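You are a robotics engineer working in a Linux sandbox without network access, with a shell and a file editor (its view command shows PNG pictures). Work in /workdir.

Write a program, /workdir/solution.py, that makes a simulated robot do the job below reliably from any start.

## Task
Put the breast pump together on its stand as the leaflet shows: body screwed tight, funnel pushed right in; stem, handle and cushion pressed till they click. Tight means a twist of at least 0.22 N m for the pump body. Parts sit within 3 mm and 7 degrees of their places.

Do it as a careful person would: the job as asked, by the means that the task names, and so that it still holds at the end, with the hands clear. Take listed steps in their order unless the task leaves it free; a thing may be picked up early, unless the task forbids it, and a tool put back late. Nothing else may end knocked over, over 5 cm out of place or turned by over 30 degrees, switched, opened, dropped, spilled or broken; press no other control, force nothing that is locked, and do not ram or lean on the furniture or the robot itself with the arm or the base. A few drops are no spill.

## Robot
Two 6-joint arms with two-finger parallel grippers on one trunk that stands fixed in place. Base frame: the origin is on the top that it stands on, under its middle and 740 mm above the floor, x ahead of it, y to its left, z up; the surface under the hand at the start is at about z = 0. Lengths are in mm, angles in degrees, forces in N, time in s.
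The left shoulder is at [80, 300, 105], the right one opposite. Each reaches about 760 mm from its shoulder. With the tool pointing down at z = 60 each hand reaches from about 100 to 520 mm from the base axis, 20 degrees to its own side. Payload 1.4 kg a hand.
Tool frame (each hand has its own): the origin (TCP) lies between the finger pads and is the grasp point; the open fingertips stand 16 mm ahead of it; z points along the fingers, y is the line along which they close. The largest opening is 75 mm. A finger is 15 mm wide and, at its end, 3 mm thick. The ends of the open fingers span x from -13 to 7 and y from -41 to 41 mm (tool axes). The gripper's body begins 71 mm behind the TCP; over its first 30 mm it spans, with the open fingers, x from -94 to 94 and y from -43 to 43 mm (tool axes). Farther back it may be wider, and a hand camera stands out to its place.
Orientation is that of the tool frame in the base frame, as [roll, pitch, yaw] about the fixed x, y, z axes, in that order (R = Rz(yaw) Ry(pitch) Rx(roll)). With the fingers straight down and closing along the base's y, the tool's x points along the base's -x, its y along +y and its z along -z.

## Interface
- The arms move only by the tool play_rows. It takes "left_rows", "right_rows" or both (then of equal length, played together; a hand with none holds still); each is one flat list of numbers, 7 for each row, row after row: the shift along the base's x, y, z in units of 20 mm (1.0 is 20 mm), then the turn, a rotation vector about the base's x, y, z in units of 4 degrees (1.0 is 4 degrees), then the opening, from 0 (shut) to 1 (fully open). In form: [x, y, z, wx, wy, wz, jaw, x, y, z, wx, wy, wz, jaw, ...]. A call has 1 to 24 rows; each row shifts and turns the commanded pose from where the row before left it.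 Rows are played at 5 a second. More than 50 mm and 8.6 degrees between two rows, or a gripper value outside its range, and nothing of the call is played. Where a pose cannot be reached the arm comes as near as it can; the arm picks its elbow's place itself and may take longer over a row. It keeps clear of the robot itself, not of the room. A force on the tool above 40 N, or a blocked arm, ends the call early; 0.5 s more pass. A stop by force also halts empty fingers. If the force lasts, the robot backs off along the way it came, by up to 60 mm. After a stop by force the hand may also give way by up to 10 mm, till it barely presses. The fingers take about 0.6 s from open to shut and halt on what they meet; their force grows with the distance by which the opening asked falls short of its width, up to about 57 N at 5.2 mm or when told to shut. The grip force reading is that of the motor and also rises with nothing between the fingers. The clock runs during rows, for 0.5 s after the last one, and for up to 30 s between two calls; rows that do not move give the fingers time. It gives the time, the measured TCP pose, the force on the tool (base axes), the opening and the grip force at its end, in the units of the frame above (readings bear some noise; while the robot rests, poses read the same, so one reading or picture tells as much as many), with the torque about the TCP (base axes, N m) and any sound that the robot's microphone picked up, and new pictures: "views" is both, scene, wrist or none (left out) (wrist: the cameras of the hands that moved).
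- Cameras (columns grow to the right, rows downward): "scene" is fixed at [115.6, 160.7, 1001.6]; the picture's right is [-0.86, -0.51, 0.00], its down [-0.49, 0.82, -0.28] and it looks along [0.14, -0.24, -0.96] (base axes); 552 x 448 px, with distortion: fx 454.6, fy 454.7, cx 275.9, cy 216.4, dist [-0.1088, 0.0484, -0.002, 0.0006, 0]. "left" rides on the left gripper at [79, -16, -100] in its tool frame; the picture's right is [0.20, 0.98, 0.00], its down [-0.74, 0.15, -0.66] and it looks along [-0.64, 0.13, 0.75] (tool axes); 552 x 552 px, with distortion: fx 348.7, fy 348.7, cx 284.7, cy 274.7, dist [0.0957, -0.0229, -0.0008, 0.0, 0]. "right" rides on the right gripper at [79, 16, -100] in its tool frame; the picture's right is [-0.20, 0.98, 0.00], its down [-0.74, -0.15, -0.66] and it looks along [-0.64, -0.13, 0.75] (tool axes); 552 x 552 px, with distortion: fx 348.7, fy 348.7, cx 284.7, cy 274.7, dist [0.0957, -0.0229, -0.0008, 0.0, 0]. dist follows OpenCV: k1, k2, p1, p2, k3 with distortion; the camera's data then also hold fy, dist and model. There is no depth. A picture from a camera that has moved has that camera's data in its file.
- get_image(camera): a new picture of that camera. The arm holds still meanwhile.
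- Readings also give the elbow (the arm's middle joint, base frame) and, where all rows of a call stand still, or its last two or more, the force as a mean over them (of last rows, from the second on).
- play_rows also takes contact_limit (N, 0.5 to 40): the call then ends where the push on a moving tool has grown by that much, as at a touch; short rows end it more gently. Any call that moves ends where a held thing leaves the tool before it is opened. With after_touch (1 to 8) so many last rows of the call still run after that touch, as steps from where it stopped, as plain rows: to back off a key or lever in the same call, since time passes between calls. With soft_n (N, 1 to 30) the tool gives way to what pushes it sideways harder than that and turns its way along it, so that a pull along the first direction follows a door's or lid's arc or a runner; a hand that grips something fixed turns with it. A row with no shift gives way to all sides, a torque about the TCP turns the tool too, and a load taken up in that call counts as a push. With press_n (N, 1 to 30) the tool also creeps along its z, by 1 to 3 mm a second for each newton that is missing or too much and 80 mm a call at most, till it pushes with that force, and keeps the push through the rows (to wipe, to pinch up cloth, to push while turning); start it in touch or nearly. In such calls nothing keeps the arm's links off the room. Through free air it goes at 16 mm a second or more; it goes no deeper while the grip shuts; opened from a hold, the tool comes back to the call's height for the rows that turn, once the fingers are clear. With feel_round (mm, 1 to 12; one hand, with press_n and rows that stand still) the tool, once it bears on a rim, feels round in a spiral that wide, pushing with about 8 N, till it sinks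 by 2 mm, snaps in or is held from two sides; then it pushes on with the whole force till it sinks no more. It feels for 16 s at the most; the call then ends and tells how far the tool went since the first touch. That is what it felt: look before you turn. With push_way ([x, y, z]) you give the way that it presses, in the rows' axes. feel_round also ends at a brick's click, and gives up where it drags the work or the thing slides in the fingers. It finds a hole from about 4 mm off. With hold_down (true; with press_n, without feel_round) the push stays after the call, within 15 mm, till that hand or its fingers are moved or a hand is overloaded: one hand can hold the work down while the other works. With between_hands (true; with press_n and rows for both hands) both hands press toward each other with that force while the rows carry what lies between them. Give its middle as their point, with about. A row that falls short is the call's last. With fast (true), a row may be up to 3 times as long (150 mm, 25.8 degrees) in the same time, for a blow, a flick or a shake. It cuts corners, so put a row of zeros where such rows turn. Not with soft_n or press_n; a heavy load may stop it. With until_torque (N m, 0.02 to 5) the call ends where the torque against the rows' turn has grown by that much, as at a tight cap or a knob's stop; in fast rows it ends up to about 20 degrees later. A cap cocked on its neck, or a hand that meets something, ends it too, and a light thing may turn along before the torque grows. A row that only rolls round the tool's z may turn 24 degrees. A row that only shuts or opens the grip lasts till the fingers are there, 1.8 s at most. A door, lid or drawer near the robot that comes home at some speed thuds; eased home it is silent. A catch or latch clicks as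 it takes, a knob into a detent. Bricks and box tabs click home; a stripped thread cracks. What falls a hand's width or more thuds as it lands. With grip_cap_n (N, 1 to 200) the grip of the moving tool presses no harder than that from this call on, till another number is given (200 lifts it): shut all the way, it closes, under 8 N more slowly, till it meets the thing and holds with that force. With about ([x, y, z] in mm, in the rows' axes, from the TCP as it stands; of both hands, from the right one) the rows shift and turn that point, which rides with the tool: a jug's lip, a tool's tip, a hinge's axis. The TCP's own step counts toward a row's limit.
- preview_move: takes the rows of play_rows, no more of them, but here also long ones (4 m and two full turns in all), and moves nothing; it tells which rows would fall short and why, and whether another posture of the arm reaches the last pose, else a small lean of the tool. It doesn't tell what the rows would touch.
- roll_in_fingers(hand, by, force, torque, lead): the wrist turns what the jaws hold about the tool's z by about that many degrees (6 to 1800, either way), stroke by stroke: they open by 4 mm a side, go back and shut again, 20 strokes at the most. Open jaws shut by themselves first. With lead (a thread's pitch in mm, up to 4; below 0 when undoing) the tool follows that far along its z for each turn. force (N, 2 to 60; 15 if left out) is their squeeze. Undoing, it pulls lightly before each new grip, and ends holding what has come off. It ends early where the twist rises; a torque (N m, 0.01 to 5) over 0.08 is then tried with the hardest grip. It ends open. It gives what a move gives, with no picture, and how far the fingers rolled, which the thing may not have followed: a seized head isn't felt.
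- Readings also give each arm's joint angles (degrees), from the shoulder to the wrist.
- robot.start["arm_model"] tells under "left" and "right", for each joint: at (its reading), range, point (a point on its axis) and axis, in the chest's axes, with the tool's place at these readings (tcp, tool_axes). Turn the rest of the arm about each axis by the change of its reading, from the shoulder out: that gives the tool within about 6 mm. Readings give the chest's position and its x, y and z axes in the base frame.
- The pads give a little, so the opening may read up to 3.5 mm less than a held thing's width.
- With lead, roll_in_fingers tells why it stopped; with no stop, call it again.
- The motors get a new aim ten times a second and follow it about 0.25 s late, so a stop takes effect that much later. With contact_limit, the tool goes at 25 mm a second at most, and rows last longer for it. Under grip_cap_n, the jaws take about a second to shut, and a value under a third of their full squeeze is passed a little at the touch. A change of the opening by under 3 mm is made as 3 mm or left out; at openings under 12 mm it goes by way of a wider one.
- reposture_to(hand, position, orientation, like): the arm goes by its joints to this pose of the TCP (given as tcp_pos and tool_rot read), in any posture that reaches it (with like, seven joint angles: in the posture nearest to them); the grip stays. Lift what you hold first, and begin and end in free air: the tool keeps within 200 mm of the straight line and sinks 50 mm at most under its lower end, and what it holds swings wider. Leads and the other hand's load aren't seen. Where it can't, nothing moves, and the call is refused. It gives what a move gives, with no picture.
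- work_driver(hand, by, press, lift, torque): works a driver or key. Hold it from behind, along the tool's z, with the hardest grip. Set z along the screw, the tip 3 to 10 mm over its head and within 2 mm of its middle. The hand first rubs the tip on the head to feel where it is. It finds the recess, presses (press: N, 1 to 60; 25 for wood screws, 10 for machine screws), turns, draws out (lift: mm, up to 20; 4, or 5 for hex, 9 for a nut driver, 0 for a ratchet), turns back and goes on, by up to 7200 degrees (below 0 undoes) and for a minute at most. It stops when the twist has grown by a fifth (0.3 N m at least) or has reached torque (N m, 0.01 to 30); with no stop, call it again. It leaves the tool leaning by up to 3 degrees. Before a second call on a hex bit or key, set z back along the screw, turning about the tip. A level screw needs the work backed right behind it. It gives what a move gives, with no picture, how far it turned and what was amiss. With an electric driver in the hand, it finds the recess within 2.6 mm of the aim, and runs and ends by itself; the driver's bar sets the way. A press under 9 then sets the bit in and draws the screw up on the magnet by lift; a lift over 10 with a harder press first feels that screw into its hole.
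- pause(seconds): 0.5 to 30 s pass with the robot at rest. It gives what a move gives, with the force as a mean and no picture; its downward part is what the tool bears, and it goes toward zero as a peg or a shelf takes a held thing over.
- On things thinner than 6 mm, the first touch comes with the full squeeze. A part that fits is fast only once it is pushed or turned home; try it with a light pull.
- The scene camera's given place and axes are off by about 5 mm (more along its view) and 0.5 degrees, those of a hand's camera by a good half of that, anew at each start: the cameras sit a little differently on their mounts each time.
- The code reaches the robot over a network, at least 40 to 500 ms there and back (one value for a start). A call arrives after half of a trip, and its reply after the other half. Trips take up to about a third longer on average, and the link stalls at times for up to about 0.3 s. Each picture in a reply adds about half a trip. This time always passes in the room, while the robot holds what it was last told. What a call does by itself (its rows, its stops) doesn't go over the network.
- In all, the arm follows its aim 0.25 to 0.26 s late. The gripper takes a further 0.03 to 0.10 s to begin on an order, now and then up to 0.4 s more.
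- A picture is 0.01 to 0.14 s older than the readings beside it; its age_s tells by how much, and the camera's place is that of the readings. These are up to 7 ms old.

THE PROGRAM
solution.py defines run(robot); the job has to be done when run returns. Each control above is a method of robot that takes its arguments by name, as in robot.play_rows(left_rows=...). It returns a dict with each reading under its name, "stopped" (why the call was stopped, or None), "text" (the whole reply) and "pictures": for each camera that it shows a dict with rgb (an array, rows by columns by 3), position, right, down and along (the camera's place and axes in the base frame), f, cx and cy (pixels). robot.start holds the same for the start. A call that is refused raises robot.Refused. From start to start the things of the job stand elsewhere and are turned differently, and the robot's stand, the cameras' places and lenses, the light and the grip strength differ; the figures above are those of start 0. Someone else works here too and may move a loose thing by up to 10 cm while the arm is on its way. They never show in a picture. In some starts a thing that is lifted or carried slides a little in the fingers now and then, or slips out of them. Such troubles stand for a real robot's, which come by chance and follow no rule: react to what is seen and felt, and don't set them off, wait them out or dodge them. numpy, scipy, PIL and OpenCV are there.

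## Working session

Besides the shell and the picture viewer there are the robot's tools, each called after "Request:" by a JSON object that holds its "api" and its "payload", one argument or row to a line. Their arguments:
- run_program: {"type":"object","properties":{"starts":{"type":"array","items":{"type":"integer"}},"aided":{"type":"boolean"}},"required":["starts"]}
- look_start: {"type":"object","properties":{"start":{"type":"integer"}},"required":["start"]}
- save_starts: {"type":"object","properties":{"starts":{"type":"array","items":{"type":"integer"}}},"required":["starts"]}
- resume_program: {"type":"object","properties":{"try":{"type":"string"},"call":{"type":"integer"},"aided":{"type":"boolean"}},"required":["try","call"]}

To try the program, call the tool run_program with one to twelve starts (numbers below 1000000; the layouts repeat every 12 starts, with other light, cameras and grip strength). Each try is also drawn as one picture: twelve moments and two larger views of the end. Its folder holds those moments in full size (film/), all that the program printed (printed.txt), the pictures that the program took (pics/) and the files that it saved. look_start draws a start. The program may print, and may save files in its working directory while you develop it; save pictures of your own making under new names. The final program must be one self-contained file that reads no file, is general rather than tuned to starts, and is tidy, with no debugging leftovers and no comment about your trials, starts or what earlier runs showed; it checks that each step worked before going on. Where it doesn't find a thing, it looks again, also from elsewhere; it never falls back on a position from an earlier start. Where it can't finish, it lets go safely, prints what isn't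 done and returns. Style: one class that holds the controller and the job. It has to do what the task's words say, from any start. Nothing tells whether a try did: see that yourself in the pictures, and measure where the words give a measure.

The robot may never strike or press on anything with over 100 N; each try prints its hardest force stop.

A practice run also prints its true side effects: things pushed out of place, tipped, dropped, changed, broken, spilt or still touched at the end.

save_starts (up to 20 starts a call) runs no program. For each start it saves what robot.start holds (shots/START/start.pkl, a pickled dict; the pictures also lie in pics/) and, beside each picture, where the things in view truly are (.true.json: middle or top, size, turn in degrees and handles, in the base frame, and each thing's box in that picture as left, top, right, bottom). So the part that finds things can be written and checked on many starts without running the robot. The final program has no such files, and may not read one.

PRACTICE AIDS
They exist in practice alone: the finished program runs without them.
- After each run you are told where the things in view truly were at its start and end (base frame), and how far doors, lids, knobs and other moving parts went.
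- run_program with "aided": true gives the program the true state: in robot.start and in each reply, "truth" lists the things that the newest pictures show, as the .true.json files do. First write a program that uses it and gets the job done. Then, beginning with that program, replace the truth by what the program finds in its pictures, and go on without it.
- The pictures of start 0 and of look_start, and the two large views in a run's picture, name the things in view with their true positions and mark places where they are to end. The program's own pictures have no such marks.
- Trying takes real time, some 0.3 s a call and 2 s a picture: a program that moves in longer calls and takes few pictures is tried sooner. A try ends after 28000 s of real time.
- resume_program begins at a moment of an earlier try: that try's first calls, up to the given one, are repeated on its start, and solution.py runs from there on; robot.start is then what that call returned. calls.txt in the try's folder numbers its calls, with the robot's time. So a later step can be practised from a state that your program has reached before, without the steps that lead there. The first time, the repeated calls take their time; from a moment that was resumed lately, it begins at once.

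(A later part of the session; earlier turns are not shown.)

```bash
cd /workdir; cat src/e_core.py
```

```text
# ---------------------------------------------------------------- the job

FIXED = union(lathe([(0, 0), (48, 0), (48, 80), (28, 110), (28, 700), (0, 700)], 8),
              *[moved(shape, shift(place * (1, 1, 0))) for place in SHOULDER.values()
                for shape in (box(-38, 38, 102, 0, 22), lathe([(0, 0), (45, 0), (45, 105), (0, 105)], 8))])
DRIFT = scatter((0.2, 0.2, 0.2, 0.5, 0.5, 0.5))
ROOM = 12.0
PAD_GIVE = 0.8


class Trouble(Exception):
    """A step did not go as planned."""


class PumpJob:
    """Keeps the estimate of the scene, moves the arms and works through the leaflet's steps."""

    def __init__(self, robot):
        self.robot = robot
        self.random = np.random.default_rng(0)
        self.nodes, self.arms, self.heard = {}, {}, ''
        self.seated = []
        self.cov = np.diag(np.tile([0.6, 0.6, 0.6, 3, 3, 3, 15, 15, 15], 2) ** 2)
        for k, hand in enumerate(SIDE):
            arm = self.arms[hand] = Record(at=slice(9 * k, 9 * k + 9), error=np.zeros(9), trim=np.zeros(6), opening=FULL_GAP,
                                           held=None)
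            self.read_arm(hand, robot.start)
            arm.aim = arm.q
            self.put(hand, None, EYE, DRIFT)
            self.put(hand + ' camera', hand, camera_mount(hand), scatter((0.25, 0.25, 0.25, 3, 3, 3)))
        scene = robot.start['pictures']['scene']
        turned = Rotation.from_matrix(np.array([scene['right'], scene['down'], scene['along']]).T).as_rotvec(degrees=True)
        self.put('scene camera', None, to_pose(np.r_[turned, scene['position']]), scatter((0.5, 0.5, 0.5, 5, 5, 10)))
        for hand, arm in self.arms.items():
            self.observe(hand, None, chain(hand, arm.q)[-1], np.diag([0, 0, 0, 1, 1, 1]) / 4.0 ** 2)

    # ------------------------------------------------------------ the estimate
    # Each hand, camera and thing is a node with a pose in its parent's frame. The filter's state holds
    # the errors of these poses and, for each arm, the errors of its joint readings and of its base.

    def put(self, name, parent, local, spread):
        """Starts a node anew, with nothing known of it but this pose and covariance."""
        if name not in self.nodes:
            self.nodes[name] = Record(at=slice(len(self.cov), len(self.cov) + 6))
            self.cov = np.pad(self.cov, (0, 6))
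        node = self.nodes[name]
        node.parent, node.local, node.known = parent, local, True
        self.cov[node.at] = self.cov[:, node.at] = 0
        self.cov[node.at, node.at] = spread

    def loosen(self, name, spread):
        at = self.nodes[name].at
        self.cov[at, at] += spread

    def things(self):
        return [name for name in SHAPES if name in self.nodes and self.nodes[name].known]

    def frames(self, hand, q):
        error = self.arms[hand].error
        return shift(error[6:]) @ chain(hand, q + error[:6])

    def solve(self, hand, T):
        """The joint readings at which the tool truly has these poses."""
        error = self.arms[hand].error
        return joint_angles(hand, shift(-error[6:]) @ T @ inv(self.nodes[hand].local)) - error[:6]

    def locate(self, name):
        """A node's pose in the base frame, and how that turns and shifts with the filter's state."""
        if name is None:
            return EYE, np.zeros((6, len(self.cov)))
        node = self.nodes[name]
        T, J = self.locate(node.parent)
        if name in SIDE:
            arm = self.arms[name]
            links = self.frames(name, arm.q)
            T, J[:, arm.at] = links[-1], np.c_[joint_axes(name, links), np.eye(6)[:, 3:]]
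        T = T @ node.local
        J[:, node.at] = adjoint(T)
        return T, J

    def where(self, name):
        return self.locate(name)[0]

    def relative(self, name, reference):
        (T, J), (base, J_base) = self.locate(name), self.locate(reference)
        return inv(base) @ T, adjoint(inv(T)) @ (J - J_base)

    def observe(self, name, reference, seen, information):
        """Takes in that a node was seen at this pose in the frame of another."""
        T, J = self.relative(name, reference)
        gain = self.cov @ J.T @ np.linalg.solve(np.eye(6) + information @ J @ self.cov @ J.T, information)
        change = gain @ to_vector(inv(T) @ seen)
        self.cov -= gain @ (J @ self.cov)
        self.cov = (self.cov + self.cov.T) / 2
        for arm in self.arms.values():
            arm.error = arm.error + change[arm.at]
        for node in self.nodes.values():
            node.local = node.local @ to_pose(change[node.at])

    def attach(self, name, parent):
        """From now on the node moves with this parent."""
        node, A = self.nodes[name], np.eye(len(self.cov))
        node.local, A[node.at] = self.relative(name, parent)
        node.parent, self.cov = parent, A @ self.cov @ A.T

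    def lineage(self, name):
        return [] if name is None else [name] + self.lineage(self.nodes[name].parent)

    def riding_on(self, name):
        return [thing for thing in self.things() if name in self.lineage(thing)]

    # ------------------------------------------------------------ the arms

    def read_arm(self, hand, reply):
        arm = self.arms[hand]
        turned = Rotation.from_euler('xyz', reply[hand + '_tool_rot'], degrees=True).as_rotvec(degrees=True)
        arm.q = joint_angles(hand, to_pose(np.r_[turned, reply[hand + '_tcp_pos']]))
        arm.gap, arm.force = reply[hand + '_finger_gap'], np.array(reply[hand + '_ft_force'])
        arm.torque = np.array(reply[hand + '_wrist_torque'])

    def call(self, control, **arguments):
        reply = getattr(self.robot, control)(**arguments)
        self.heard += str(reply.get('heard', ''))
        for hand, arm in self.arms.items() if control != 'get_image' else ():
            before = arm.q
            self.read_arm(hand, reply)
            node, kept = self.nodes[hand], np.exp(-np.abs(arm.q - before).max() / 50)
            node.local = to_pose(kept * to_vector(node.local))
            self.cov[node.at] *= kept
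            self.cov[:, node.at] *= kept
            self.loosen(hand, (1 - kept ** 2) * DRIFT)
        return reply

    def play(self, paths, **options):
        """Plays a list of joint angles for each given hand, then a row at rest; tells whether they ran through."""
        ways, rows = {}, {}
        for hand, path in paths.items():
            q = [self.arms[hand].aim, *path]
            ways[hand] = np.concatenate([q[:1]] + [self.joint_steps(hand, a, b, 40, 7.5) for a, b in zip(q, q[1:])])
        count = max(len(q) for q in ways.values())
        for hand, q in ways.items():
            arm, T = self.arms[hand], chain(hand, q[np.minimum(np.arange(count + 1), len(q) - 1)])[:, -1]
            rows[hand] = np.c_[np.diff(T[:, :3, 3], axis=0) / 20, to_vector(T[1:] @ inv(T[:-1]))[:, :3] / 4,
                               np.full(count, arm.opening / FULL_GAP)]
            arm.aim = q[-1]
        for k in range(0, count, 24):
            reply = self.call('play_rows', **{hand + '_rows': r[k:k + 24].ravel().tolist() for hand, r in rows.items()}, **options)
            if reply['stopped'] or any('out of reach' in key for key in reply):
                for hand in paths:
                    self.arms[hand].aim, self.arms[hand].trim = self.arms[hand].q, np.zeros(6)
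                for hand in paths:
                    if self.arms[hand].held and f'({hand} hand): the held thing left' in str(reply['stopped']):
                        self.lose(hand)
                return False
        return True

    def lose(self, hand):
        arm = self.arms[hand]
        name, arm.held = arm.held, None
        self.attach(name, None)
        self.nodes[name].known = False
        raise Trouble(f'the {name} has slipped out of the fingers')

    def joint_steps(self, hand, a, b, step, angle):
        """Joint angles from a, which is left out, to b, so close that the tool moves by no more than step and angle."""
        T = chain(hand, np.linspace(a, b, 9))[:, -1]
        x = to_vector(inv(T[:-1]) @ T[1:])
        n = int(np.ceil(8 * max(norm(x[:, 3:], axis=1).max() / step, norm(x[:, :3], axis=1).max() / angle, 0.1)))
        return np.linspace(a, b, n + 1)[1:]

    def follow(self, hand, poses, **options):
        """Takes the tool through these true poses."""
        arm, q = self.arms[hand], self.solve(hand, np.array(poses))
        if leeway(q).min() < -2:
            raise Trouble(f'the {hand} arm cannot reach that far')
        return self.play({hand: q + arm.trim}, **options)

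    def move(self, hand, T, step=12.0, **options):
        return self.follow(hand, between(self.where(hand), T, step, step / 2.5), **options)

    def settle(self, hand, T, tolerance=0.4):
        """Makes up for the joints' give and friction until the tool is at T."""
        arm = self.arms[hand]
        for _ in range(4):
            miss = to_vector(inv(self.where(hand)) @ T)
            if norm(miss[3:]) < tolerance and norm(miss[:3]) < 1.5 * tolerance:
                return
            arm.trim = np.clip(arm.aim - arm.q, -2, 2)
            self.follow(hand, [T])

    def set_opening(self, hand, opening, **options):
        self.arms[hand].opening = opening
        self.play({hand: [self.arms[hand].aim] * 3}, **options)

    # ------------------------------------------------------------ keeping clear

    def balls(self, hand, q, gap):
        """Centres, for each set of joint angles, and radii of the balls that fill an arm."""
        links = self.frames(hand, q)
        groups = [(links[..., k, :, :], np.array(balls, float)) for k, balls in LINK_BALLS.items()]
        groups.append((links[..., 6, :, :] @ self.nodes[hand].local, hand_balls(hand, gap)))
        return np.concatenate([apply(T, balls[:, :3]) for T, balls in groups], -2), np.concatenate([b[:, 3] for _, b in groups])

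    def solids(self, names, view_from=EYE):
        poses = {name: view_from @ self.where(name) for name in names}
        return [(poses[name] @ frame, solid) for name in names for frame, solid in SHAPES[name].solids]

    def clearance(self, hand, q, gap=None, ignore=(), laden=False, alone=False):
        """The least room round an arm at each set of joint angles; laden counts what it holds, alone leaves out the other arm."""
        arm, other = self.arms[hand], self.arms[OTHER[hand]]
        centres, radii = self.balls(hand, q, arm.gap if gap is None else gap)
        own = norm(centres[:, :6] - centres[:, -4, None], axis=2).min(1) - radii[0] - radii[-4]
        carried = self.riding_on(hand)
        if laden and carried:
            load = np.concatenate([apply(self.relative(name, hand)[0], SKINS[name]) for name in carried])
            centres = np.concatenate([centres, apply(self.frames(hand, q)[:, -1] @ self.nodes[hand].local, load)], 1)
            radii = np.r_[radii, np.ones(len(load))]
        centres, radii = centres[:, 2:], radii[2:]
        points = centres.reshape(-1, 3)
        obstacles = self.solids([name for name in self.things() if name not in carried and name not in ignore])
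        room = np.minimum(distance(obstacles + FIXED.solids, points), points[:, 2])
        if not alone:
            theirs, sizes = self.balls(OTHER[hand], other.q, other.gap)
            coarse = (sizes > 10) | (np.arange(len(sizes)) % 5 == 0)
            near = np.flatnonzero((np.abs(points - theirs.mean(0)) < np.abs(theirs - theirs.mean(0)).max(0) + 110).all(1))
            room[near] = np.minimum(room[near], (cdist(points[near], theirs[coarse]) - sizes[coarse] - 10).min(1))
        return np.minimum(own, (room.reshape(len(q), -1) - radii).min(1))

    def route(self, hand, goal):
        """Joint angles to pass through on a free way to the goal."""
        start = self.arms[hand].q
        ends = np.array([start, goal])
        tight, tips = self.clearance(hand, ends, laden=True) - 1, chain(hand, ends)[:, -1, :3, 3]

        def free(*corners):
            for a, b in zip(corners, corners[1:]):
                q = self.joint_steps(hand, a, b, 10, 4)
                wanted = (tight + 0.1 * cdist(chain(hand, q)[:, -1, :3, 3], tips)).min(1).clip(max=ROOM)
                if (leeway(q) < min(leeway(ends).min(), 2)).any() or (self.clearance(hand, q, laden=True) < wanted).any():
                    return False
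            return True

        def shortened(way):
            for k in range(len(way) - 2, 0, -1):
                if free(way[k - 1], way[k + 1]):
                    del way[k]
            return way[1:]

        if free(start, goal):
            return [goal]
        trees = [[start]], [[goal]]
        for attempt in range(400):
            ours, theirs = trees[attempt % 2], trees[1 - attempt % 2]
            way = ours[0 if attempt < 8 else self.random.integers(len(ours))]
            if attempt < 8:
                q = way[-1] + np.array([0, -1, 0, 0.3, 0, 0]) * 7 * (1 + attempt // 2)
            else:
                q = way[-1] + self.random.normal(size=(6, 6)) * self.random.uniform(4, 30)
                q = np.clip(q, JOINT_LOW + 4, JOINT_HIGH - 4)
                q = q[self.clearance(hand, q, laden=True).argmax()]
            q = np.clip(q, JOINT_LOW + 4, JOINT_HIGH - 4)
            if free(way[-1], q):
                ours.append(way + [q])
                for rest in sorted(theirs, key=lambda w: norm(w[-1] - q))[:2]:
                    if free(q, rest[-1]):
                        return shortened((ours[-1] + rest[::-1])[::1 - attempt % 2 * 2])
        raise Trouble(f'no free way for the {hand} arm')

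    def travel(self, hand, T):
        """Takes the tool to T on a way that keeps clear of everything known."""
        arm, goal = self.arms[hand], self.solve(hand, T)
        if leeway(goal) < -1:
            raise Trouble(f'the {hand} arm cannot reach that far')
        corners, path = [arm.aim] + self.route(hand, goal), []
        for a, b in zip(corners, corners[1:]):
            path += [*self.joint_steps(hand, a, b, 30, 7), b]
        arm.trim = np.zeros(6)
        if not self.play({hand: path}):
            raise Trouble(f'the {hand} arm was stopped on its way')

    def rest(self, hand):
        T = shift(SHOULDER[hand] + (170, 50 * SIDE[hand], 125)) @ aimed(15 * SIDE[hand], 25)
        if np.abs(self.arms[hand].q - self.solve(hand, T)).max() > 5:
            self.travel(hand, T)

    # ------------------------------------------------------------ measuring

    def picture(self, camera):
        view = make_view(self.call('get_image', camera=camera)['pictures'][camera])
        view.camera = camera + ' camera'
        return view

    def cover(self, view, name):
        """What may hide a thing, in the camera's frame."""
        W = inv(self.where(view.camera))
        balls = [self.balls(hand, arm.q, arm.gap) for hand, arm in self.arms.items()]
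        balls = np.concatenate([np.c_[apply(W, centres), radii + 0.8] for centres, radii in balls])
        return Record(balls=balls[(balls[:, 2] > 0) & (norm(balls[:, :3], axis=1) > balls[:, 3] + 15)],
                      solids=self.solids([thing for thing in self.things() if thing != name], W))

    def calibrate_mount(self, hand, picture):
        """Finds how a hand's camera sits from where the fingers show in its picture."""
        view, shape, bare = make_view(picture), jaws(self.arms[hand].gap), Record(balls=np.zeros((0, 4)), solids=[])
        C, J = self.relative(hand, hand + ' camera')
        fits = [refine(view, shape, C @ shift(offset), C, J @ self.cov @ J.T, bare, (14, 10, 8, 6, 4, 3, 2, 1.5))
                for offset in np.r_[np.zeros((1, 3)), 4 * np.eye(3), -4 * np.eye(3)]]
        fit = max(fits, key=lambda f: f.quality)
        if fit.quality > 0.4:
            self.observe(hand, hand + ' camera', fit.pose, softened(fit.information, scatter((0.1, 0.1, 0.1, 0.3, 0.3, 0.3))))

    def shape(self, name):
        """A thing's shape as it is now: a soft part is squashed between the fingers."""
        for hand, arm in self.arms.items():
            if arm.held == name and PARTS[name].squeeze < 200:
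                across, S = self.relative(hand, name)[0][:3, 1], EYE.copy()
                S[:3, :3] -= np.outer(across, across) * np.clip(1 - (arm.gap + PAD_GIVE) / arm.width, 0, 0.5)
                return moved(SHAPES[name], S)
        return SHAPES[name]

    def fit(self, view, name):
        """The best fit of a thing near where it is expected, or None where too little of it would show."""
        shape, cover = self.shape(name), self.cover(view, name)
        C, J = self.relative(name, view.camera)
        spread = J @ self.cov @ J.T
        line = outline(view, shape, C, cover, step=4)
        if line.shown < 0.3 or line.weight.sum() < 8:
            return None
        motion = edge_motion(view, line, C)
        blur = np.sqrt(np.percentile((motion @ spread * motion).sum(1), 90))
        poses = [C] + [T for _, T in (slide(view, shape, C, 3 * blur + 3, cover) if blur > 1.5 else ())]
        firmness = np.linalg.inv(spread + scatter((0.5,) * 6))
        fits = [refine(view, shape, T, C, 4 * spread + scatter((1.5, 1.5, 1.5, 1, 1, 1)), cover) for T in poses]
        for fit in fits:
            miss = to_vector(inv(C) @ fit.pose)
            fit.surprise = miss @ firmness @ miss
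        return max(fits, key=lambda f: f.quality * min(1, f.shown / line.shown + 0.2) - 0.002 * min(f.surprise, 50))

    def take_in(self, view, name, fit):
        sight = inv(fit.pose)[:3, 3] - SKINS[name].mean(0)
        noise = scatter((0.4, 0.4, 0.4, 0.25, 0.25, 0.25), shift(SKINS[name].mean(0)))
        noise[3:, 3:] += np.outer(sight, sight) * (0.2 / np.ptp(SKINS[name], axis=0).mean() + 0.008) ** 2
        self.observe(name, view.camera, fit.pose, softened(fit.information, noise / fit.shown))

    def unsettle(self, name):
        """Allows for a thing having been moved, having settled or having slid in the fingers."""
        parent = self.nodes[name].parent
        if parent in SIDE:
            self.loosen(name, scatter((3, 10, 3, 4, 1, 4), self.relative(parent, name)[0]))
        elif name in self.seated:
            self.loosen(name, scatter((3, 3, 0, 0.5, 0.5, 0.5) if name in ('bottle', 'funnel') else (1, 1, 4, 0.5, 0.5, 1)))
        elif name in PARTS and parent == PARTS[name].on:
            self.loosen(name, scatter((6, 6, 4, 3, 3, 3)))
        elif name in SHAPES:
            T = self.where(name)
            self.loosen(name, scatter((1, 1, 8, 12, 12, 0.5), inv(T) @ shift(T[:3, 3])))

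    def measure(self, view, name):
        """Updates a thing from a picture: True where it was seen, False where it is missing, None where it is hidden."""
        fit, before = self.fit(view, name), self.cov.copy()
        if fit is None:
            return None
        if fit.quality < SURE_FIT or fit.surprise > 25:
            lineage = [thing for thing in self.lineage(name) if thing in SHAPES]
            for things in filter(None, (lineage[:1], lineage[1:])):
                for thing in things:
                    self.unsettle(thing)
                wider = self.fit(view, name)
                if wider and wider.surprise < 25 and wider.quality > max(SURE_FIT, fit.quality + (0.1 if fit.surprise < 25 else -0.03)):
                    fit = wider
                    break
            else:
                self.cov = before
        if fit.quality < GOOD_FIT:
            return False
        self.take_in(view, name, fit)
        return True

    def look(self, camera, *names):
        view = self.picture(camera)
        return [self.measure(view, name) for name in names]
```

```bash
cd /workdir; cat src/g_job.py
```

```text
    # ------------------------------------------------------------ gripping

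    def viewpoint(self, hand, point, reach, apart_from=None):
        """A free tool pose from which the hand's camera sees a point from about this far, below the fingers."""
        bearing = heading(point - SHOULDER[hand])
        swing, tilt, far = (g.ravel() for g in np.meshgrid(np.arange(-75, 76, 15), np.arange(0, 71, 10), (1, 1.2, 1.5)))
        sight = unit(np.array([0, -0.36, 1]))
        T = shift(point) @ aimed(bearing + swing, tilt) @ shift(-apply(camera_mount(hand), np.outer(far * reach, sight)))
        q = self.solve(hand, T)
        cost = np.abs(swing) / 90 + np.abs(tilt - 25) / 40 + 3 * far
        eyes = apply(T, camera_mount(hand)[:3, 3])
        if apart_from is not None:
            cost += np.abs(angle_between(eyes - point, apart_from - point) - 90) / 25
        centres, radii = self.balls(OTHER[hand], self.arms[OTHER[hand]].q, self.arms[OTHER[hand]].gap)
        cost += 2 * hidden_by_balls(np.c_[centres, radii + 5][radii > 5], point, eyes).any(1)
        cost += 2 * hidden(self.solids([n for n in self.things() if distance(self.solids([n]), point[None])[0] > 25]), point, eyes)
        fine = np.flatnonzero(leeway(q) > 4)
        fine = fine[self.clearance(hand, q[fine], FULL_GAP, laden=True) > 20] if len(fine) else fine
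        return T[fine[cost[fine].argmin()]] if len(fine) else None

    def middle(self, name):
        return apply(self.where(name), SKINS[name].mean(0))

    def nearest_hand(self, point):
        return min(SIDE, key=lambda hand: norm(SHOULDER[hand] - point))

    def inspect(self, hand, *names, reach=200, apart_from=None):
        """Takes a hand's camera to where it sees the last of these things, and measures them all."""
        T = self.viewpoint(hand, self.middle(names[-1]), reach, apart_from)
        if T is None:
            return [None] * len(names)
        self.arms[hand].opening = FULL_GAP
        self.travel(hand, T)
        return self.look(hand, *names)

    def rate_grips(self, hand, name, part_poses, grips, way_out, wanted=True, force=0 * UP, alone=True):
        """Cost of holding a part at these poses with these grips, pushing with a force, and of the way out; inf if impossible."""
        tools = part_poses @ grips.pose
        shape, tools = tools.shape[:-2], tools.reshape(-1, 4, 4)
        opening = np.broadcast_to(grips.opening, shape).ravel()
        q = self.solve(hand, shift(np.multiply.outer((0, 0.5, 1), way_out[None])) @ tools)
        left = np.minimum(leeway(q).min(0), leeway(q[0] + joint_give(hand, q[0], force)))
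        cost = np.where((left > 3) & np.broadcast_to(wanted, shape).ravel(), 3 / np.maximum(left, 1), np.inf)
        for gap in np.unique(opening):
            k = np.flatnonzero(np.isfinite(cost) & (opening == gap))
            if len(k):
                room = self.clearance(hand, q[:, k].reshape(-1, 6), gap, self.riding_on(name), alone=alone).reshape(3, -1).min(0)
                cost[k] += np.where(room > 0.5, 1.5 / np.maximum(room, 0.5), np.inf)
        return (cost + np.nan_to_num(np.abs(q[0, :, 4] - 90) / 90 + np.abs(q[0, :, 5]) / 200)).reshape(shape)

    def cheapest(self, hand, grips, cost):
        k = np.unravel_index(cost.argmin(), cost.shape)
        return Record(cost=cost[k], hand=hand, pose=grips.pose[k], width=grips.width[k[0], 0], opening=grips.opening[k[0], 0])

    def seat(self, name):
        return self.where(PARTS[name].on) @ PARTS[name].seat

    def rate_taking(self, hand, name):
        grips = GRIPS[name]
        return grips.cost + self.rate_grips(hand, name, self.where(name), grips, UP * (PARTS[name].lift + 15), np.isfinite(grips.cost))

    def rate_giving(self, hand, name, grips, spins=0, wanted=True):
        part, seat = PARTS[name], self.seat(name)
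        return self.rate_grips(hand, name, seat @ rz(spins), grips, seat[:3, 2] * (part.depth + 15), wanted, -part.push * seat[:3, 2])

    def choose_grip(self, name, taking=None):
        """The hand and grip that suit both taking a part up and putting it in its place."""
        options = []
        for hand in SIDE:
            take = taking[hand] if taking else self.rate_taking(hand, name)
            wanted = np.isfinite(take) if PARTS[name].keyed else np.isfinite(take).any(1)[:, None]
            give = self.rate_giving(hand, name, GRIPS[name], wanted=wanted)
            options.append(self.cheapest(hand, GRIPS[name], take + (give if PARTS[name].keyed else give.min(1, keepdims=True))))
        return min(options, key=lambda option: option.cost)

    def grasp(self, name, grip, height):
        """Comes down on a thing from this height, watching it, and closes the fingers on it."""
        hand, arm = grip.hand, self.arms[grip.hand]
        if not np.isfinite(grip.cost):
            raise Trouble(f'there is no way to grip the {name}')
        arm.opening = grip.opening
        self.travel(hand, rise(height) @ self.where(name) @ grip.pose)
        seen = self.look(hand, name)
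        if seen == [False]:
            raise Trouble(f'the {name} is not where it was')
        self.settle(hand, rise(height) @ self.where(name) @ grip.pose, 1.5)
        self.move(hand, rise(3) @ self.where(name) @ grip.pose)
        if not any(seen + self.look(hand, name)) and name not in self.seated:
            raise Trouble(f'the {name} does not show between the fingers')
        self.settle(hand, self.where(name) @ grip.pose, 0.6)
        self.set_opening(hand, 0, grip_cap_n=PARTS[name].squeeze)
        if not (0.5 * grip.width if PARTS[name].squeeze < 200 else grip.width - 4.5) < arm.gap < grip.width + 3:
            raise Trouble(f'the fingers missed the {name}')

    def pick(self, name):
        """Takes a part up; gives the hand that holds it."""
        part, grip = PARTS[name], self.choose_grip(name)
        hand = grip.hand if np.isfinite(grip.cost) else self.nearest_hand(self.middle(name))
        self.rest(OTHER[hand])
        if self.inspect(hand, name) == [False]:
            raise Trouble(f'the {name} is not where it was')
        grip = self.choose_grip(name)
        hand, arm = grip.hand, self.arms[grip.hand]
        self.rest(OTHER[hand])
        self.grasp(name, grip, part.lift + 15)
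        self.attach(name, hand)
        arm.held, arm.width = name, grip.width
        self.loosen(name, scatter((2, 3, 2, 0.7, 1.5, 0.7), grip.pose))
        self.centre_in_fingers(hand, name)
        T = self.where(hand)
        if name == 'cushion':  # It gives way as it comes off its peg, and the fingers need time to follow.
            self.move(hand, rise(17) @ T, 1)
        self.move(hand, rise(part.lift + 15) @ T, 8)
        self.check_held(hand)
        self.look(hand, name)
        return hand

    def check_held(self, hand):
        if self.arms[hand].gap < 0.35 * self.arms[hand].width:
            self.lose(hand)

    def centre_in_fingers(self, hand, name):
        """Takes in that the closed fingers hold a round part with its axis midway between them."""
        G = self.relative(name, hand)[0]
        pad = inv(G) @ shift((0, 0, 8))
        axis = unit(G[:3, 2] * (1, 0, 1))
        straight = G @ to_pose(np.r_[G[:3, :3].T @ np.cross(G[:3, 2], axis) * np.degrees(1), 0, 0, 0])
        straight = shift((0, -apply(straight, UP * pad[2, 3])[1], 0)) @ straight
        frame = rise(pad[2, 3]) @ rz(heading(pad[:3, 1]) - 90)
        self.observe(name, hand, straight, np.linalg.inv(scatter((1.5, 1e3, 1e3, 1e3, 0.4, 1e3), frame)))

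    def let_go(self, hand, onto, way_out):
        """Opens the hand and draws it back; the part is then taken to rest on the given thing."""
        arm = self.arms[hand]
        name, arm.held = arm.held, None
        self.attach(name, onto)
        self.loosen(name, scatter((3, 3, 1, 3, 3, 3) if name == 'cushion' else (1.5, 1.5, 1, 0.7, 0.7, 1.5)))
        self.set_opening(hand, min(FULL_GAP, arm.width + 18))
        self.move(hand, shift(way_out) @ self.where(hand), 8)

    # ------------------------------------------------------------ putting in

    def tool_for(self, hand, name, aim, height):
        """The tool's pose when the held part is this far short of its place, which aim turns and shifts."""
        return self.seat(name) @ aim @ rise(height) @ inv(self.relative(name, hand)[0])

    def offset(self, name):
        """How far a part is from its place: across, along its axis, and in tilt."""
        T = inv(self.seat(name)) @ self.where(name)
        middle = apply(T, UP * SKINS[name][:, 2].mean()) - UP * SKINS[name][:, 2].mean()
        return norm(middle[:2]), middle[2], angle_between(T[:3, 2], UP)

    def watch(self, cameras, name):
        """Measures a held part and what it goes on with these cameras."""
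        names = self.lineage(PARTS[name].on)[1::-1] + [name]
        seen = np.array([self.look(camera, *names) for camera in cameras], bool).any(0)
        return seen[:-1].any() and seen[-1]

    def insert(self, hand, name):
        """Brings the held part before its place, lines it up by both hands' cameras and slides it in; gives the aim."""
        part, helper = PARTS[name], OTHER[hand]
        spins = np.arange(0, 1 if part.keyed else 360, 5)
        held = Record(pose=inv(self.relative(name, hand)[0]), opening=min(FULL_GAP, self.arms[hand].width + 18))
        cost = self.rate_giving(hand, name, held, spins)
        if not np.isfinite(cost.min()):
            raise Trouble(f'the {name} cannot be brought to its place in this grip')
        aim, cameras = rz(spins[cost.argmin()]), [hand]
        self.travel(hand, self.tool_for(hand, name, aim, part.depth + 15))
        self.check_held(hand)
        self.watch(cameras, name)
        T = self.viewpoint(helper, apply(self.seat(name), UP * (part.depth + 5)), 210, self.where(hand + ' camera')[:3, 3])
        if T is not None:
            self.arms[helper].opening = FULL_GAP
            self.travel(helper, T)
            self.watch([helper], name)
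            cameras.append(helper)
        for nudge in NUDGES:
            self.move(hand, self.tool_for(hand, name, aim, part.depth + 6))
            self.settle(hand, self.tool_for(hand, name, aim, part.depth + 4))
            if not self.watch(cameras, name):
                raise Trouble(f'the {name} or the {part.on} is not where it should be')
            self.settle(hand, self.tool_for(hand, name, aim @ nudge, part.depth + 2))
            if self.slide_in(hand, name, aim @ nudge, cameras):
                return aim
        raise Trouble(f'the {name} does not go in')

    def slide_in(self, hand, name, aim, cameras):
        """Tells whether the part went in; it backs out again where it did not."""
        part, start = PARTS[name], self.where(hand)
        height = part.depth + 2
        for goal in [part.depth - 8] * (part.depth > 15) + [part.short]:
            done = self.follow(hand, self.tool_for(hand, name, aim, np.linspace(height, goal, int((height - goal) / 2) + 2)[1:]))
            self.check_held(hand)
            if height > part.depth:
                self.jostle()
                self.watch(cameras, name)
            height = goal
            self.rec_in(hand, name, goal)
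            if not done or self.offset(name)[1] > goal + 3:
                self.move(hand, start, 4)
                self.jostle()
                return False
        return True

    def jostle(self):
        """Allows for the bottle having rocked in the stand, and the stand having crept."""
        self.loosen('stand', scatter((0, 0, 0, 0.7, 0.7, 0)))
        if 'bottle' in self.seated:
            self.loosen('bottle', scatter((1, 1, 0, 0.4, 0.4, 0)))

    # ------------------------------------------------------------ pressing

    def bearing(self, hand, T, way, force):
        """Joint aims at which the tool stays on the line through T along way and pushes along it."""
        q = self.solve(hand, shift((self.where(hand) - T)[:3, 3] @ way * way) @ T)
        return q + joint_give(hand, q, force * way)

    def press(self, hand, T, way, forces, holder=None):
        """Pushes harder and harder till something clicks, while the holder pushes back; gives the last force."""
        held_at = self.where(holder) if holder else None
        for force in forces:
            paths = {hand: [self.bearing(hand, T, way, force)] * 2}
            if holder:
                q = self.solve(holder, shift(0.3 * force * brace(way)) @ held_at)
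                paths[holder] = [q + joint_give(holder, q, force * brace(way))] * 2
            done = not self.play(paths)
            self.rec(hand, T, force, holder, held_at)
            if done or self.heard or norm(self.arms[hand].force) > 27:
                break
        return force

    def ease_off(self, poses):
        """Takes the load off these hands, which end at the given poses."""
        for _ in range(2):
            if self.play({hand: np.linspace(self.arms[hand].aim, self.solve(hand, T), 5)[1:] for hand, T in poses.items()}):
                break
        for hand in poses:
            self.arms[hand].trim = np.zeros(6)

    def choose_hold(self, hand, way):
        """The best grip on the handle's cap for holding the pump against a push this way."""
        grips, T, force = GRIPS['handle'], self.where('handle'), 26 * brace(way)
        askew = angle_between((T @ grips.pose)[..., :3, 2], force)
        cost = self.rate_grips(hand, 'handle', T, grips, 30 * UP, np.isfinite(grips.cost) & (askew < 80), force, alone=False)
        return self.cheapest(hand, grips, cost + (askew / 30) ** 2)

    def press_home(self, hand, way):
        """Presses with one hand, and where that is sideways holds the pump with the other; tells whether it clicked."""
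        holder = OTHER[hand] if way[2] > -0.9 else None
        if holder:
            self.grasp('handle', self.choose_hold(holder, way), 30)
        poses = {h: self.where(h) for h in (hand, holder) if h}
        self.press(hand, poses[hand], way, FORCES, holder)
        self.ease_off(poses)
        self.jostle()
        return bool(self.heard)

    def draw_back(self, hand, way, opening=FULL_GAP):
        self.set_opening(hand, opening, grip_cap_n=200)
        self.move(hand, shift(way) @ self.where(hand))

    def choose_poke(self):
        seat, options = self.seat('cushion'), []
        for hand in SIDE:
            cost = POKE.cost + self.rate_grips(hand, 'cushion', seat, POKE, 25 * seat[:3, 2], force=-26 * seat[:3, 2])
            options.append(self.cheapest(hand, POKE, cost))
        return min(options, key=lambda option: option.cost + norm(self.where(option.hand)[:3, 3] - seat[:3, 3]) / 100)

    def poke(self, name):
        """Presses the cushion home with the fingertips inside it; tells whether it clicked."""
        axis, grip = self.seat(name)[:3, 2], self.choose_poke()
        if not np.isfinite(grip.cost):
            raise Trouble(f'the {name} cannot be pressed')
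        hand = grip.hand
        self.set_opening(hand, grip.opening, grip_cap_n=200)
        self.travel(hand, self.seat(name) @ rise(25) @ grip.pose)
        self.look(hand, PARTS[name].on, name)
        self.move(hand, self.seat(name) @ rise(5) @ grip.pose, 6)
        self.settle(hand, self.seat(name) @ rise(3) @ grip.pose, 0.8)
        clicked = self.press_home(hand, -axis)
        self.draw_back(hand, 25 * axis, grip.opening - 8)
        self.draw_back(OTHER[hand], 30 * UP)
        return clicked

    # ------------------------------------------------------------ screwing

    def best_stroke(self, wanted, force):
        """The grip on the body from which a hand can turn it best by the wanted angle, and how far."""
        grips, way, options = GRIPS['body'], int(np.sign(wanted)), []
        for hand in SIDE:
            cost = self.rate_grips(hand, 'body', self.where('body'), grips, UP * 20, force=-force * UP)
            reach = np.cumprod([np.roll(np.isfinite(cost), -way * k, 1) for k in range(20)], 0).sum(0) * 10 - 10
            reach = np.minimum(reach, abs(wanted))
            halfway = np.take_along_axis(cost, (np.arange(len(SPINS)) + way * (reach // 20).astype(int)) % len(SPINS), 1)
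            cost = cost + grips.cost + halfway - reach / 7 + norm(self.where(hand)[:3, 3] - self.middle('body')) / 100
            options.append(self.cheapest(hand, grips, cost))
            options[-1].angle = way * reach.flat[cost.argmin()]
        return min(options, key=lambda option: option.cost)

    def tighten(self, hand, T):
        """Presses the bottle firmly into the stand, so that it cannot turn along, and twists on; tells whether the body is tight."""
        arm, axis = self.arms[hand], self.where('body')
        force = self.press(hand, T, -UP, (14, 20, 24))
        before = arm.torque[2]
        for angle in range(3, 16, 3):
            P = spun(T, -angle, axis)
            self.play({hand: [self.bearing(hand, P, -UP, force)]})
            self.rec(hand, P, force)
            if arm.torque[2] - before > TIGHT:
                break
        tight = arm.torque[2] - before > TIGHT
        self.ease_off({hand: P})
        return tight

    def stroke(self, wanted, force=0, test=False):
        """Turns the body once, bearing down on it, and may test it; gives the angle and whether it proved tight."""
        grip = self.best_stroke(wanted, 24 if test else force)
        hand, node, tight = grip.hand, self.nodes['body'], False
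        self.rest(OTHER[hand])
        self.grasp('body', grip, 20)
        T, angle = self.where(hand), grip.angle + 12 * test
        poses = spun(T, np.linspace(0, angle, int(abs(angle) // 5) + 2), self.where('body'))
        self.heard = ''
        if force:
            self.press(hand, T, -UP, [force])
        self.play({hand: [self.bearing(hand, rise(-0.2 * force) @ P, -UP, force) for P in poses]})
        self.rec(hand, poses[-1], force)
        if test:
            tight = self.tighten(hand, poses[-1])
        elif force:
            self.ease_off({hand: poses[-1]})
        turned = to_vector(self.where(hand) @ inv(T))[2]
        node.local = node.local @ rz(turned) @ rise(max(min(turned / 120, 0), min(-self.offset('body')[1], 0)))
        self.loosen('body', scatter((0.3, 0.3, 4, 0.2, 0.2, 0.7)))
        self.jostle()
        self.jostle()
        self.draw_back(hand, 20 * UP)
        return turned, tight

    def screw(self):
        turned = 0
        for _ in range(24):
            angle, tight = self.stroke(-150, PARTS['body'].push, turned < -450 or self.offset('body')[1] < 1.5)
            turned += angle
            if tight:
                return self.straighten()
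        raise Trouble('the body does not get tight')

    def straighten(self):
        """Looks at the pump, and stands it upright where the bottle leans in the stand."""
        for _ in range(3):
            hand = self.nearest_hand(self.middle('body'))
            self.rest(OTHER[hand])
            self.jostle()
            if not any(self.inspect(hand, 'body', 'stand', 'bottle', reach=260)):
                raise Trouble('the pump is not where it was')
            if self.offset('bottle')[2] < 2:
                return
            name = 'handle' if 'handle' in self.seated else 'body'
            grips = GRIPS[name]
            grip = min((self.cheapest(h, grips, self.rate_taking(h, name)) for h in SIDE), key=lambda option: option.cost)
            self.rest(OTHER[grip.hand])
            self.grasp(name, grip, 30)
            bottle = self.nodes['bottle']
            upright = PARTS['bottle'].seat @ rz(heading(bottle.local[:3, 0]))
            T = self.where('stand') @ upright @ inv(self.where('bottle')) @ self.where(grip.hand)
            self.move(grip.hand, T, 3)
            self.heard = ''
            self.press(grip.hand, T, -UP, [6])
            self.ease_off({grip.hand: T})
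            bottle.local = upright
            self.draw_back(grip.hand, 30 * UP)
        raise Trouble('the bottle leans in the stand')

    def rate_turn(self, angle, taking):
        """What the steps that are left would cost with the body turned by this angle."""
        plan = copy(self)
        plan.nodes, plan.arms, cost = deepcopy(self.nodes), deepcopy(self.arms), abs(angle) / 400
        plan.nodes['body'].local = plan.nodes['body'].local @ rz(angle)
        for name in ('handle', 'funnel', 'cushion'):
            grip = plan.choose_grip(name, taking[name])
            cost += grip.cost
            if not np.isfinite(cost):
                break
            plan.nodes[name].parent, plan.nodes[name].local = PARTS[name].on, PARTS[name].seat
            if name == 'funnel':
                spin = SPINS[plan.rate_giving(grip.hand, name, grip, SPINS).argmin()]
                cost += plan.rate_hold(grip.hand, plan.seat(name) @ rz(spin) @ grip.pose)
        else:
            grip = plan.choose_poke()
            cost += grip.cost + (plan.rate_hold(grip.hand, plan.seat('cushion') @ grip.pose) if np.isfinite(grip.cost) else 0)
        return cost

    def rate_hold(self, hand, T):
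        self.arms[hand].q = self.solve(hand, T)
        return self.choose_hold(OTHER[hand], -self.seat('funnel')[:3, 2]).cost

    def turn_pump(self):
        """Turns the pump in its stand so that one hand can push into the port while the other holds against it."""
        taking = {name: {hand: self.rate_taking(hand, name) for hand in SIDE} for name in ('handle', 'funnel', 'cushion')}
        hand = min(SIDE, key=lambda h: taking['funnel'][h].min())
        goals = heading(self.middle('body') - SHOULDER[hand]) + np.arange(-70, 71, 10)
        costs = np.array([self.rate_turn(wrap(goal - heading(self.where('body')[:3, 0])), taking) for goal in goals])
        if not np.isfinite(costs.min()):
            raise Trouble('no turn of the pump lets the hands reach the port')
        goal = goals[np.convolve(np.pad(costs.clip(max=costs.min() + 8), 1, 'edge'), (1, 2, 1), 'valid').argmin()]
        self.note_turn(goals, costs, goal)
        for _ in range(6):
            angle = wrap(goal - heading(self.where('body')[:3, 0]))
            if abs(angle) < 5:
                return self.straighten()
            self.look(self.stroke(angle) and self.nearest_hand(self.middle('body')), 'body')
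        raise Trouble('the pump does not turn')

    # ------------------------------------------------------------ the leaflet's steps

    def mount(self, name):
        """Takes a part, puts it in its place, presses it home where it needs that, and checks it."""
        part = PARTS[name]
        hand = self.nodes[name].parent if self.nodes[name].parent in SIDE else self.pick(name)
        self.heard = ''
        self.insert(hand, name)
        axis, fast = self.seat(name)[:3, 2], True
        if part.push > 10:
            fast = self.press_home(hand, -axis) or name == 'funnel'
        self.let_go(hand, part.on, axis * (part.lift + 10))
        if name == 'funnel':
            self.draw_back(OTHER[hand], 30 * UP)
        if name == 'cushion':
            fast = self.poke(name)
            self.nodes[name].local = part.seat
        if not fast:
            raise Trouble(f'the {name} did not click')
        self.check_place(hand, name)
        self.seated.append(name)

    def check_place(self, hand, name):
        node, part = self.nodes[name], PARTS[name]
        self.loosen(name, scatter((1.5, 1.5, 0, 0.7, 0.7, 1.5)))
        if name == 'body':
            seat = part.seat @ rise(part.short)
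        else:
            seat = part.seat
        seen = self.look(hand, part.on, name)[1]
        if not seen:
            seen = self.inspect(hand, part.on, name)[1] or self.inspect(OTHER[hand], part.on, name)[1]
        across, along, tilt = self.offset(name)
        self.note_place(name, seen, across, along, tilt)
        slack = 4 * bool(self.heard)
        if not seen or across > 3.5 + slack or along > 3 + slack + 6 * (name == 'body') or tilt > 7 + slack:
            raise Trouble(f'the {name} is not in its place')
        self.observe(name, part.on, seat @ rz(heading((inv(seat) @ node.local)[:3, 0])),
                     np.diag([1, 1, 0, 3, 3, 2]))

    def recover(self):
        """Frees the hands of all but a part that is well held, and looks the table over again."""
        for hand, arm in self.arms.items():
            if not arm.held:
                self.set_opening(hand, FULL_GAP, grip_cap_n=200)
            T = self.where(hand)
            ways = shift(30 * unit(UP - np.multiply.outer((0, 1, 3), T[:3, 2]))) @ T
            ways = ways[leeway(self.solve(hand, ways)) > 1]
            if len(ways) and self.clearance(hand, arm.q[None], laden=True)[0] < 15:
                self.move(hand, ways[self.clearance(hand, self.solve(hand, ways), laden=True).argmax()], 6)
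        self.survey()

    def attempt(self, step, *arguments):
        for tries_left in range(TRIES - 1, -1, -1):
            try:
                return step(*arguments)
            except Trouble as trouble:
                if not tries_left:
                    raise
                self.note_trouble(trouble)
                self.recover()

    def run(self):
        steps = [(f'{name} in place', self.mount, name) for name in PARTS] + [('pump upright', self.straighten)]
        steps[3:3] = [('body tight', self.screw), ('port turned to the hands', self.turn_pump)]
        try:
            for hand in SIDE:
                self.calibrate_mount(hand, self.robot.start['pictures'][hand])
            self.survey()
            while steps:
                self.attempt(*steps[0][1:])
                self.note_step(steps.pop(0)[0])
        except (Trouble, self.robot.Refused) as trouble:
            print(f'Stopped, since {trouble}. Not done:', ', '.join(step[0] for step in steps))
        for hand in SIDE:
            self.rest(hand)


def run(robot):
    PumpJob(robot).run()
```

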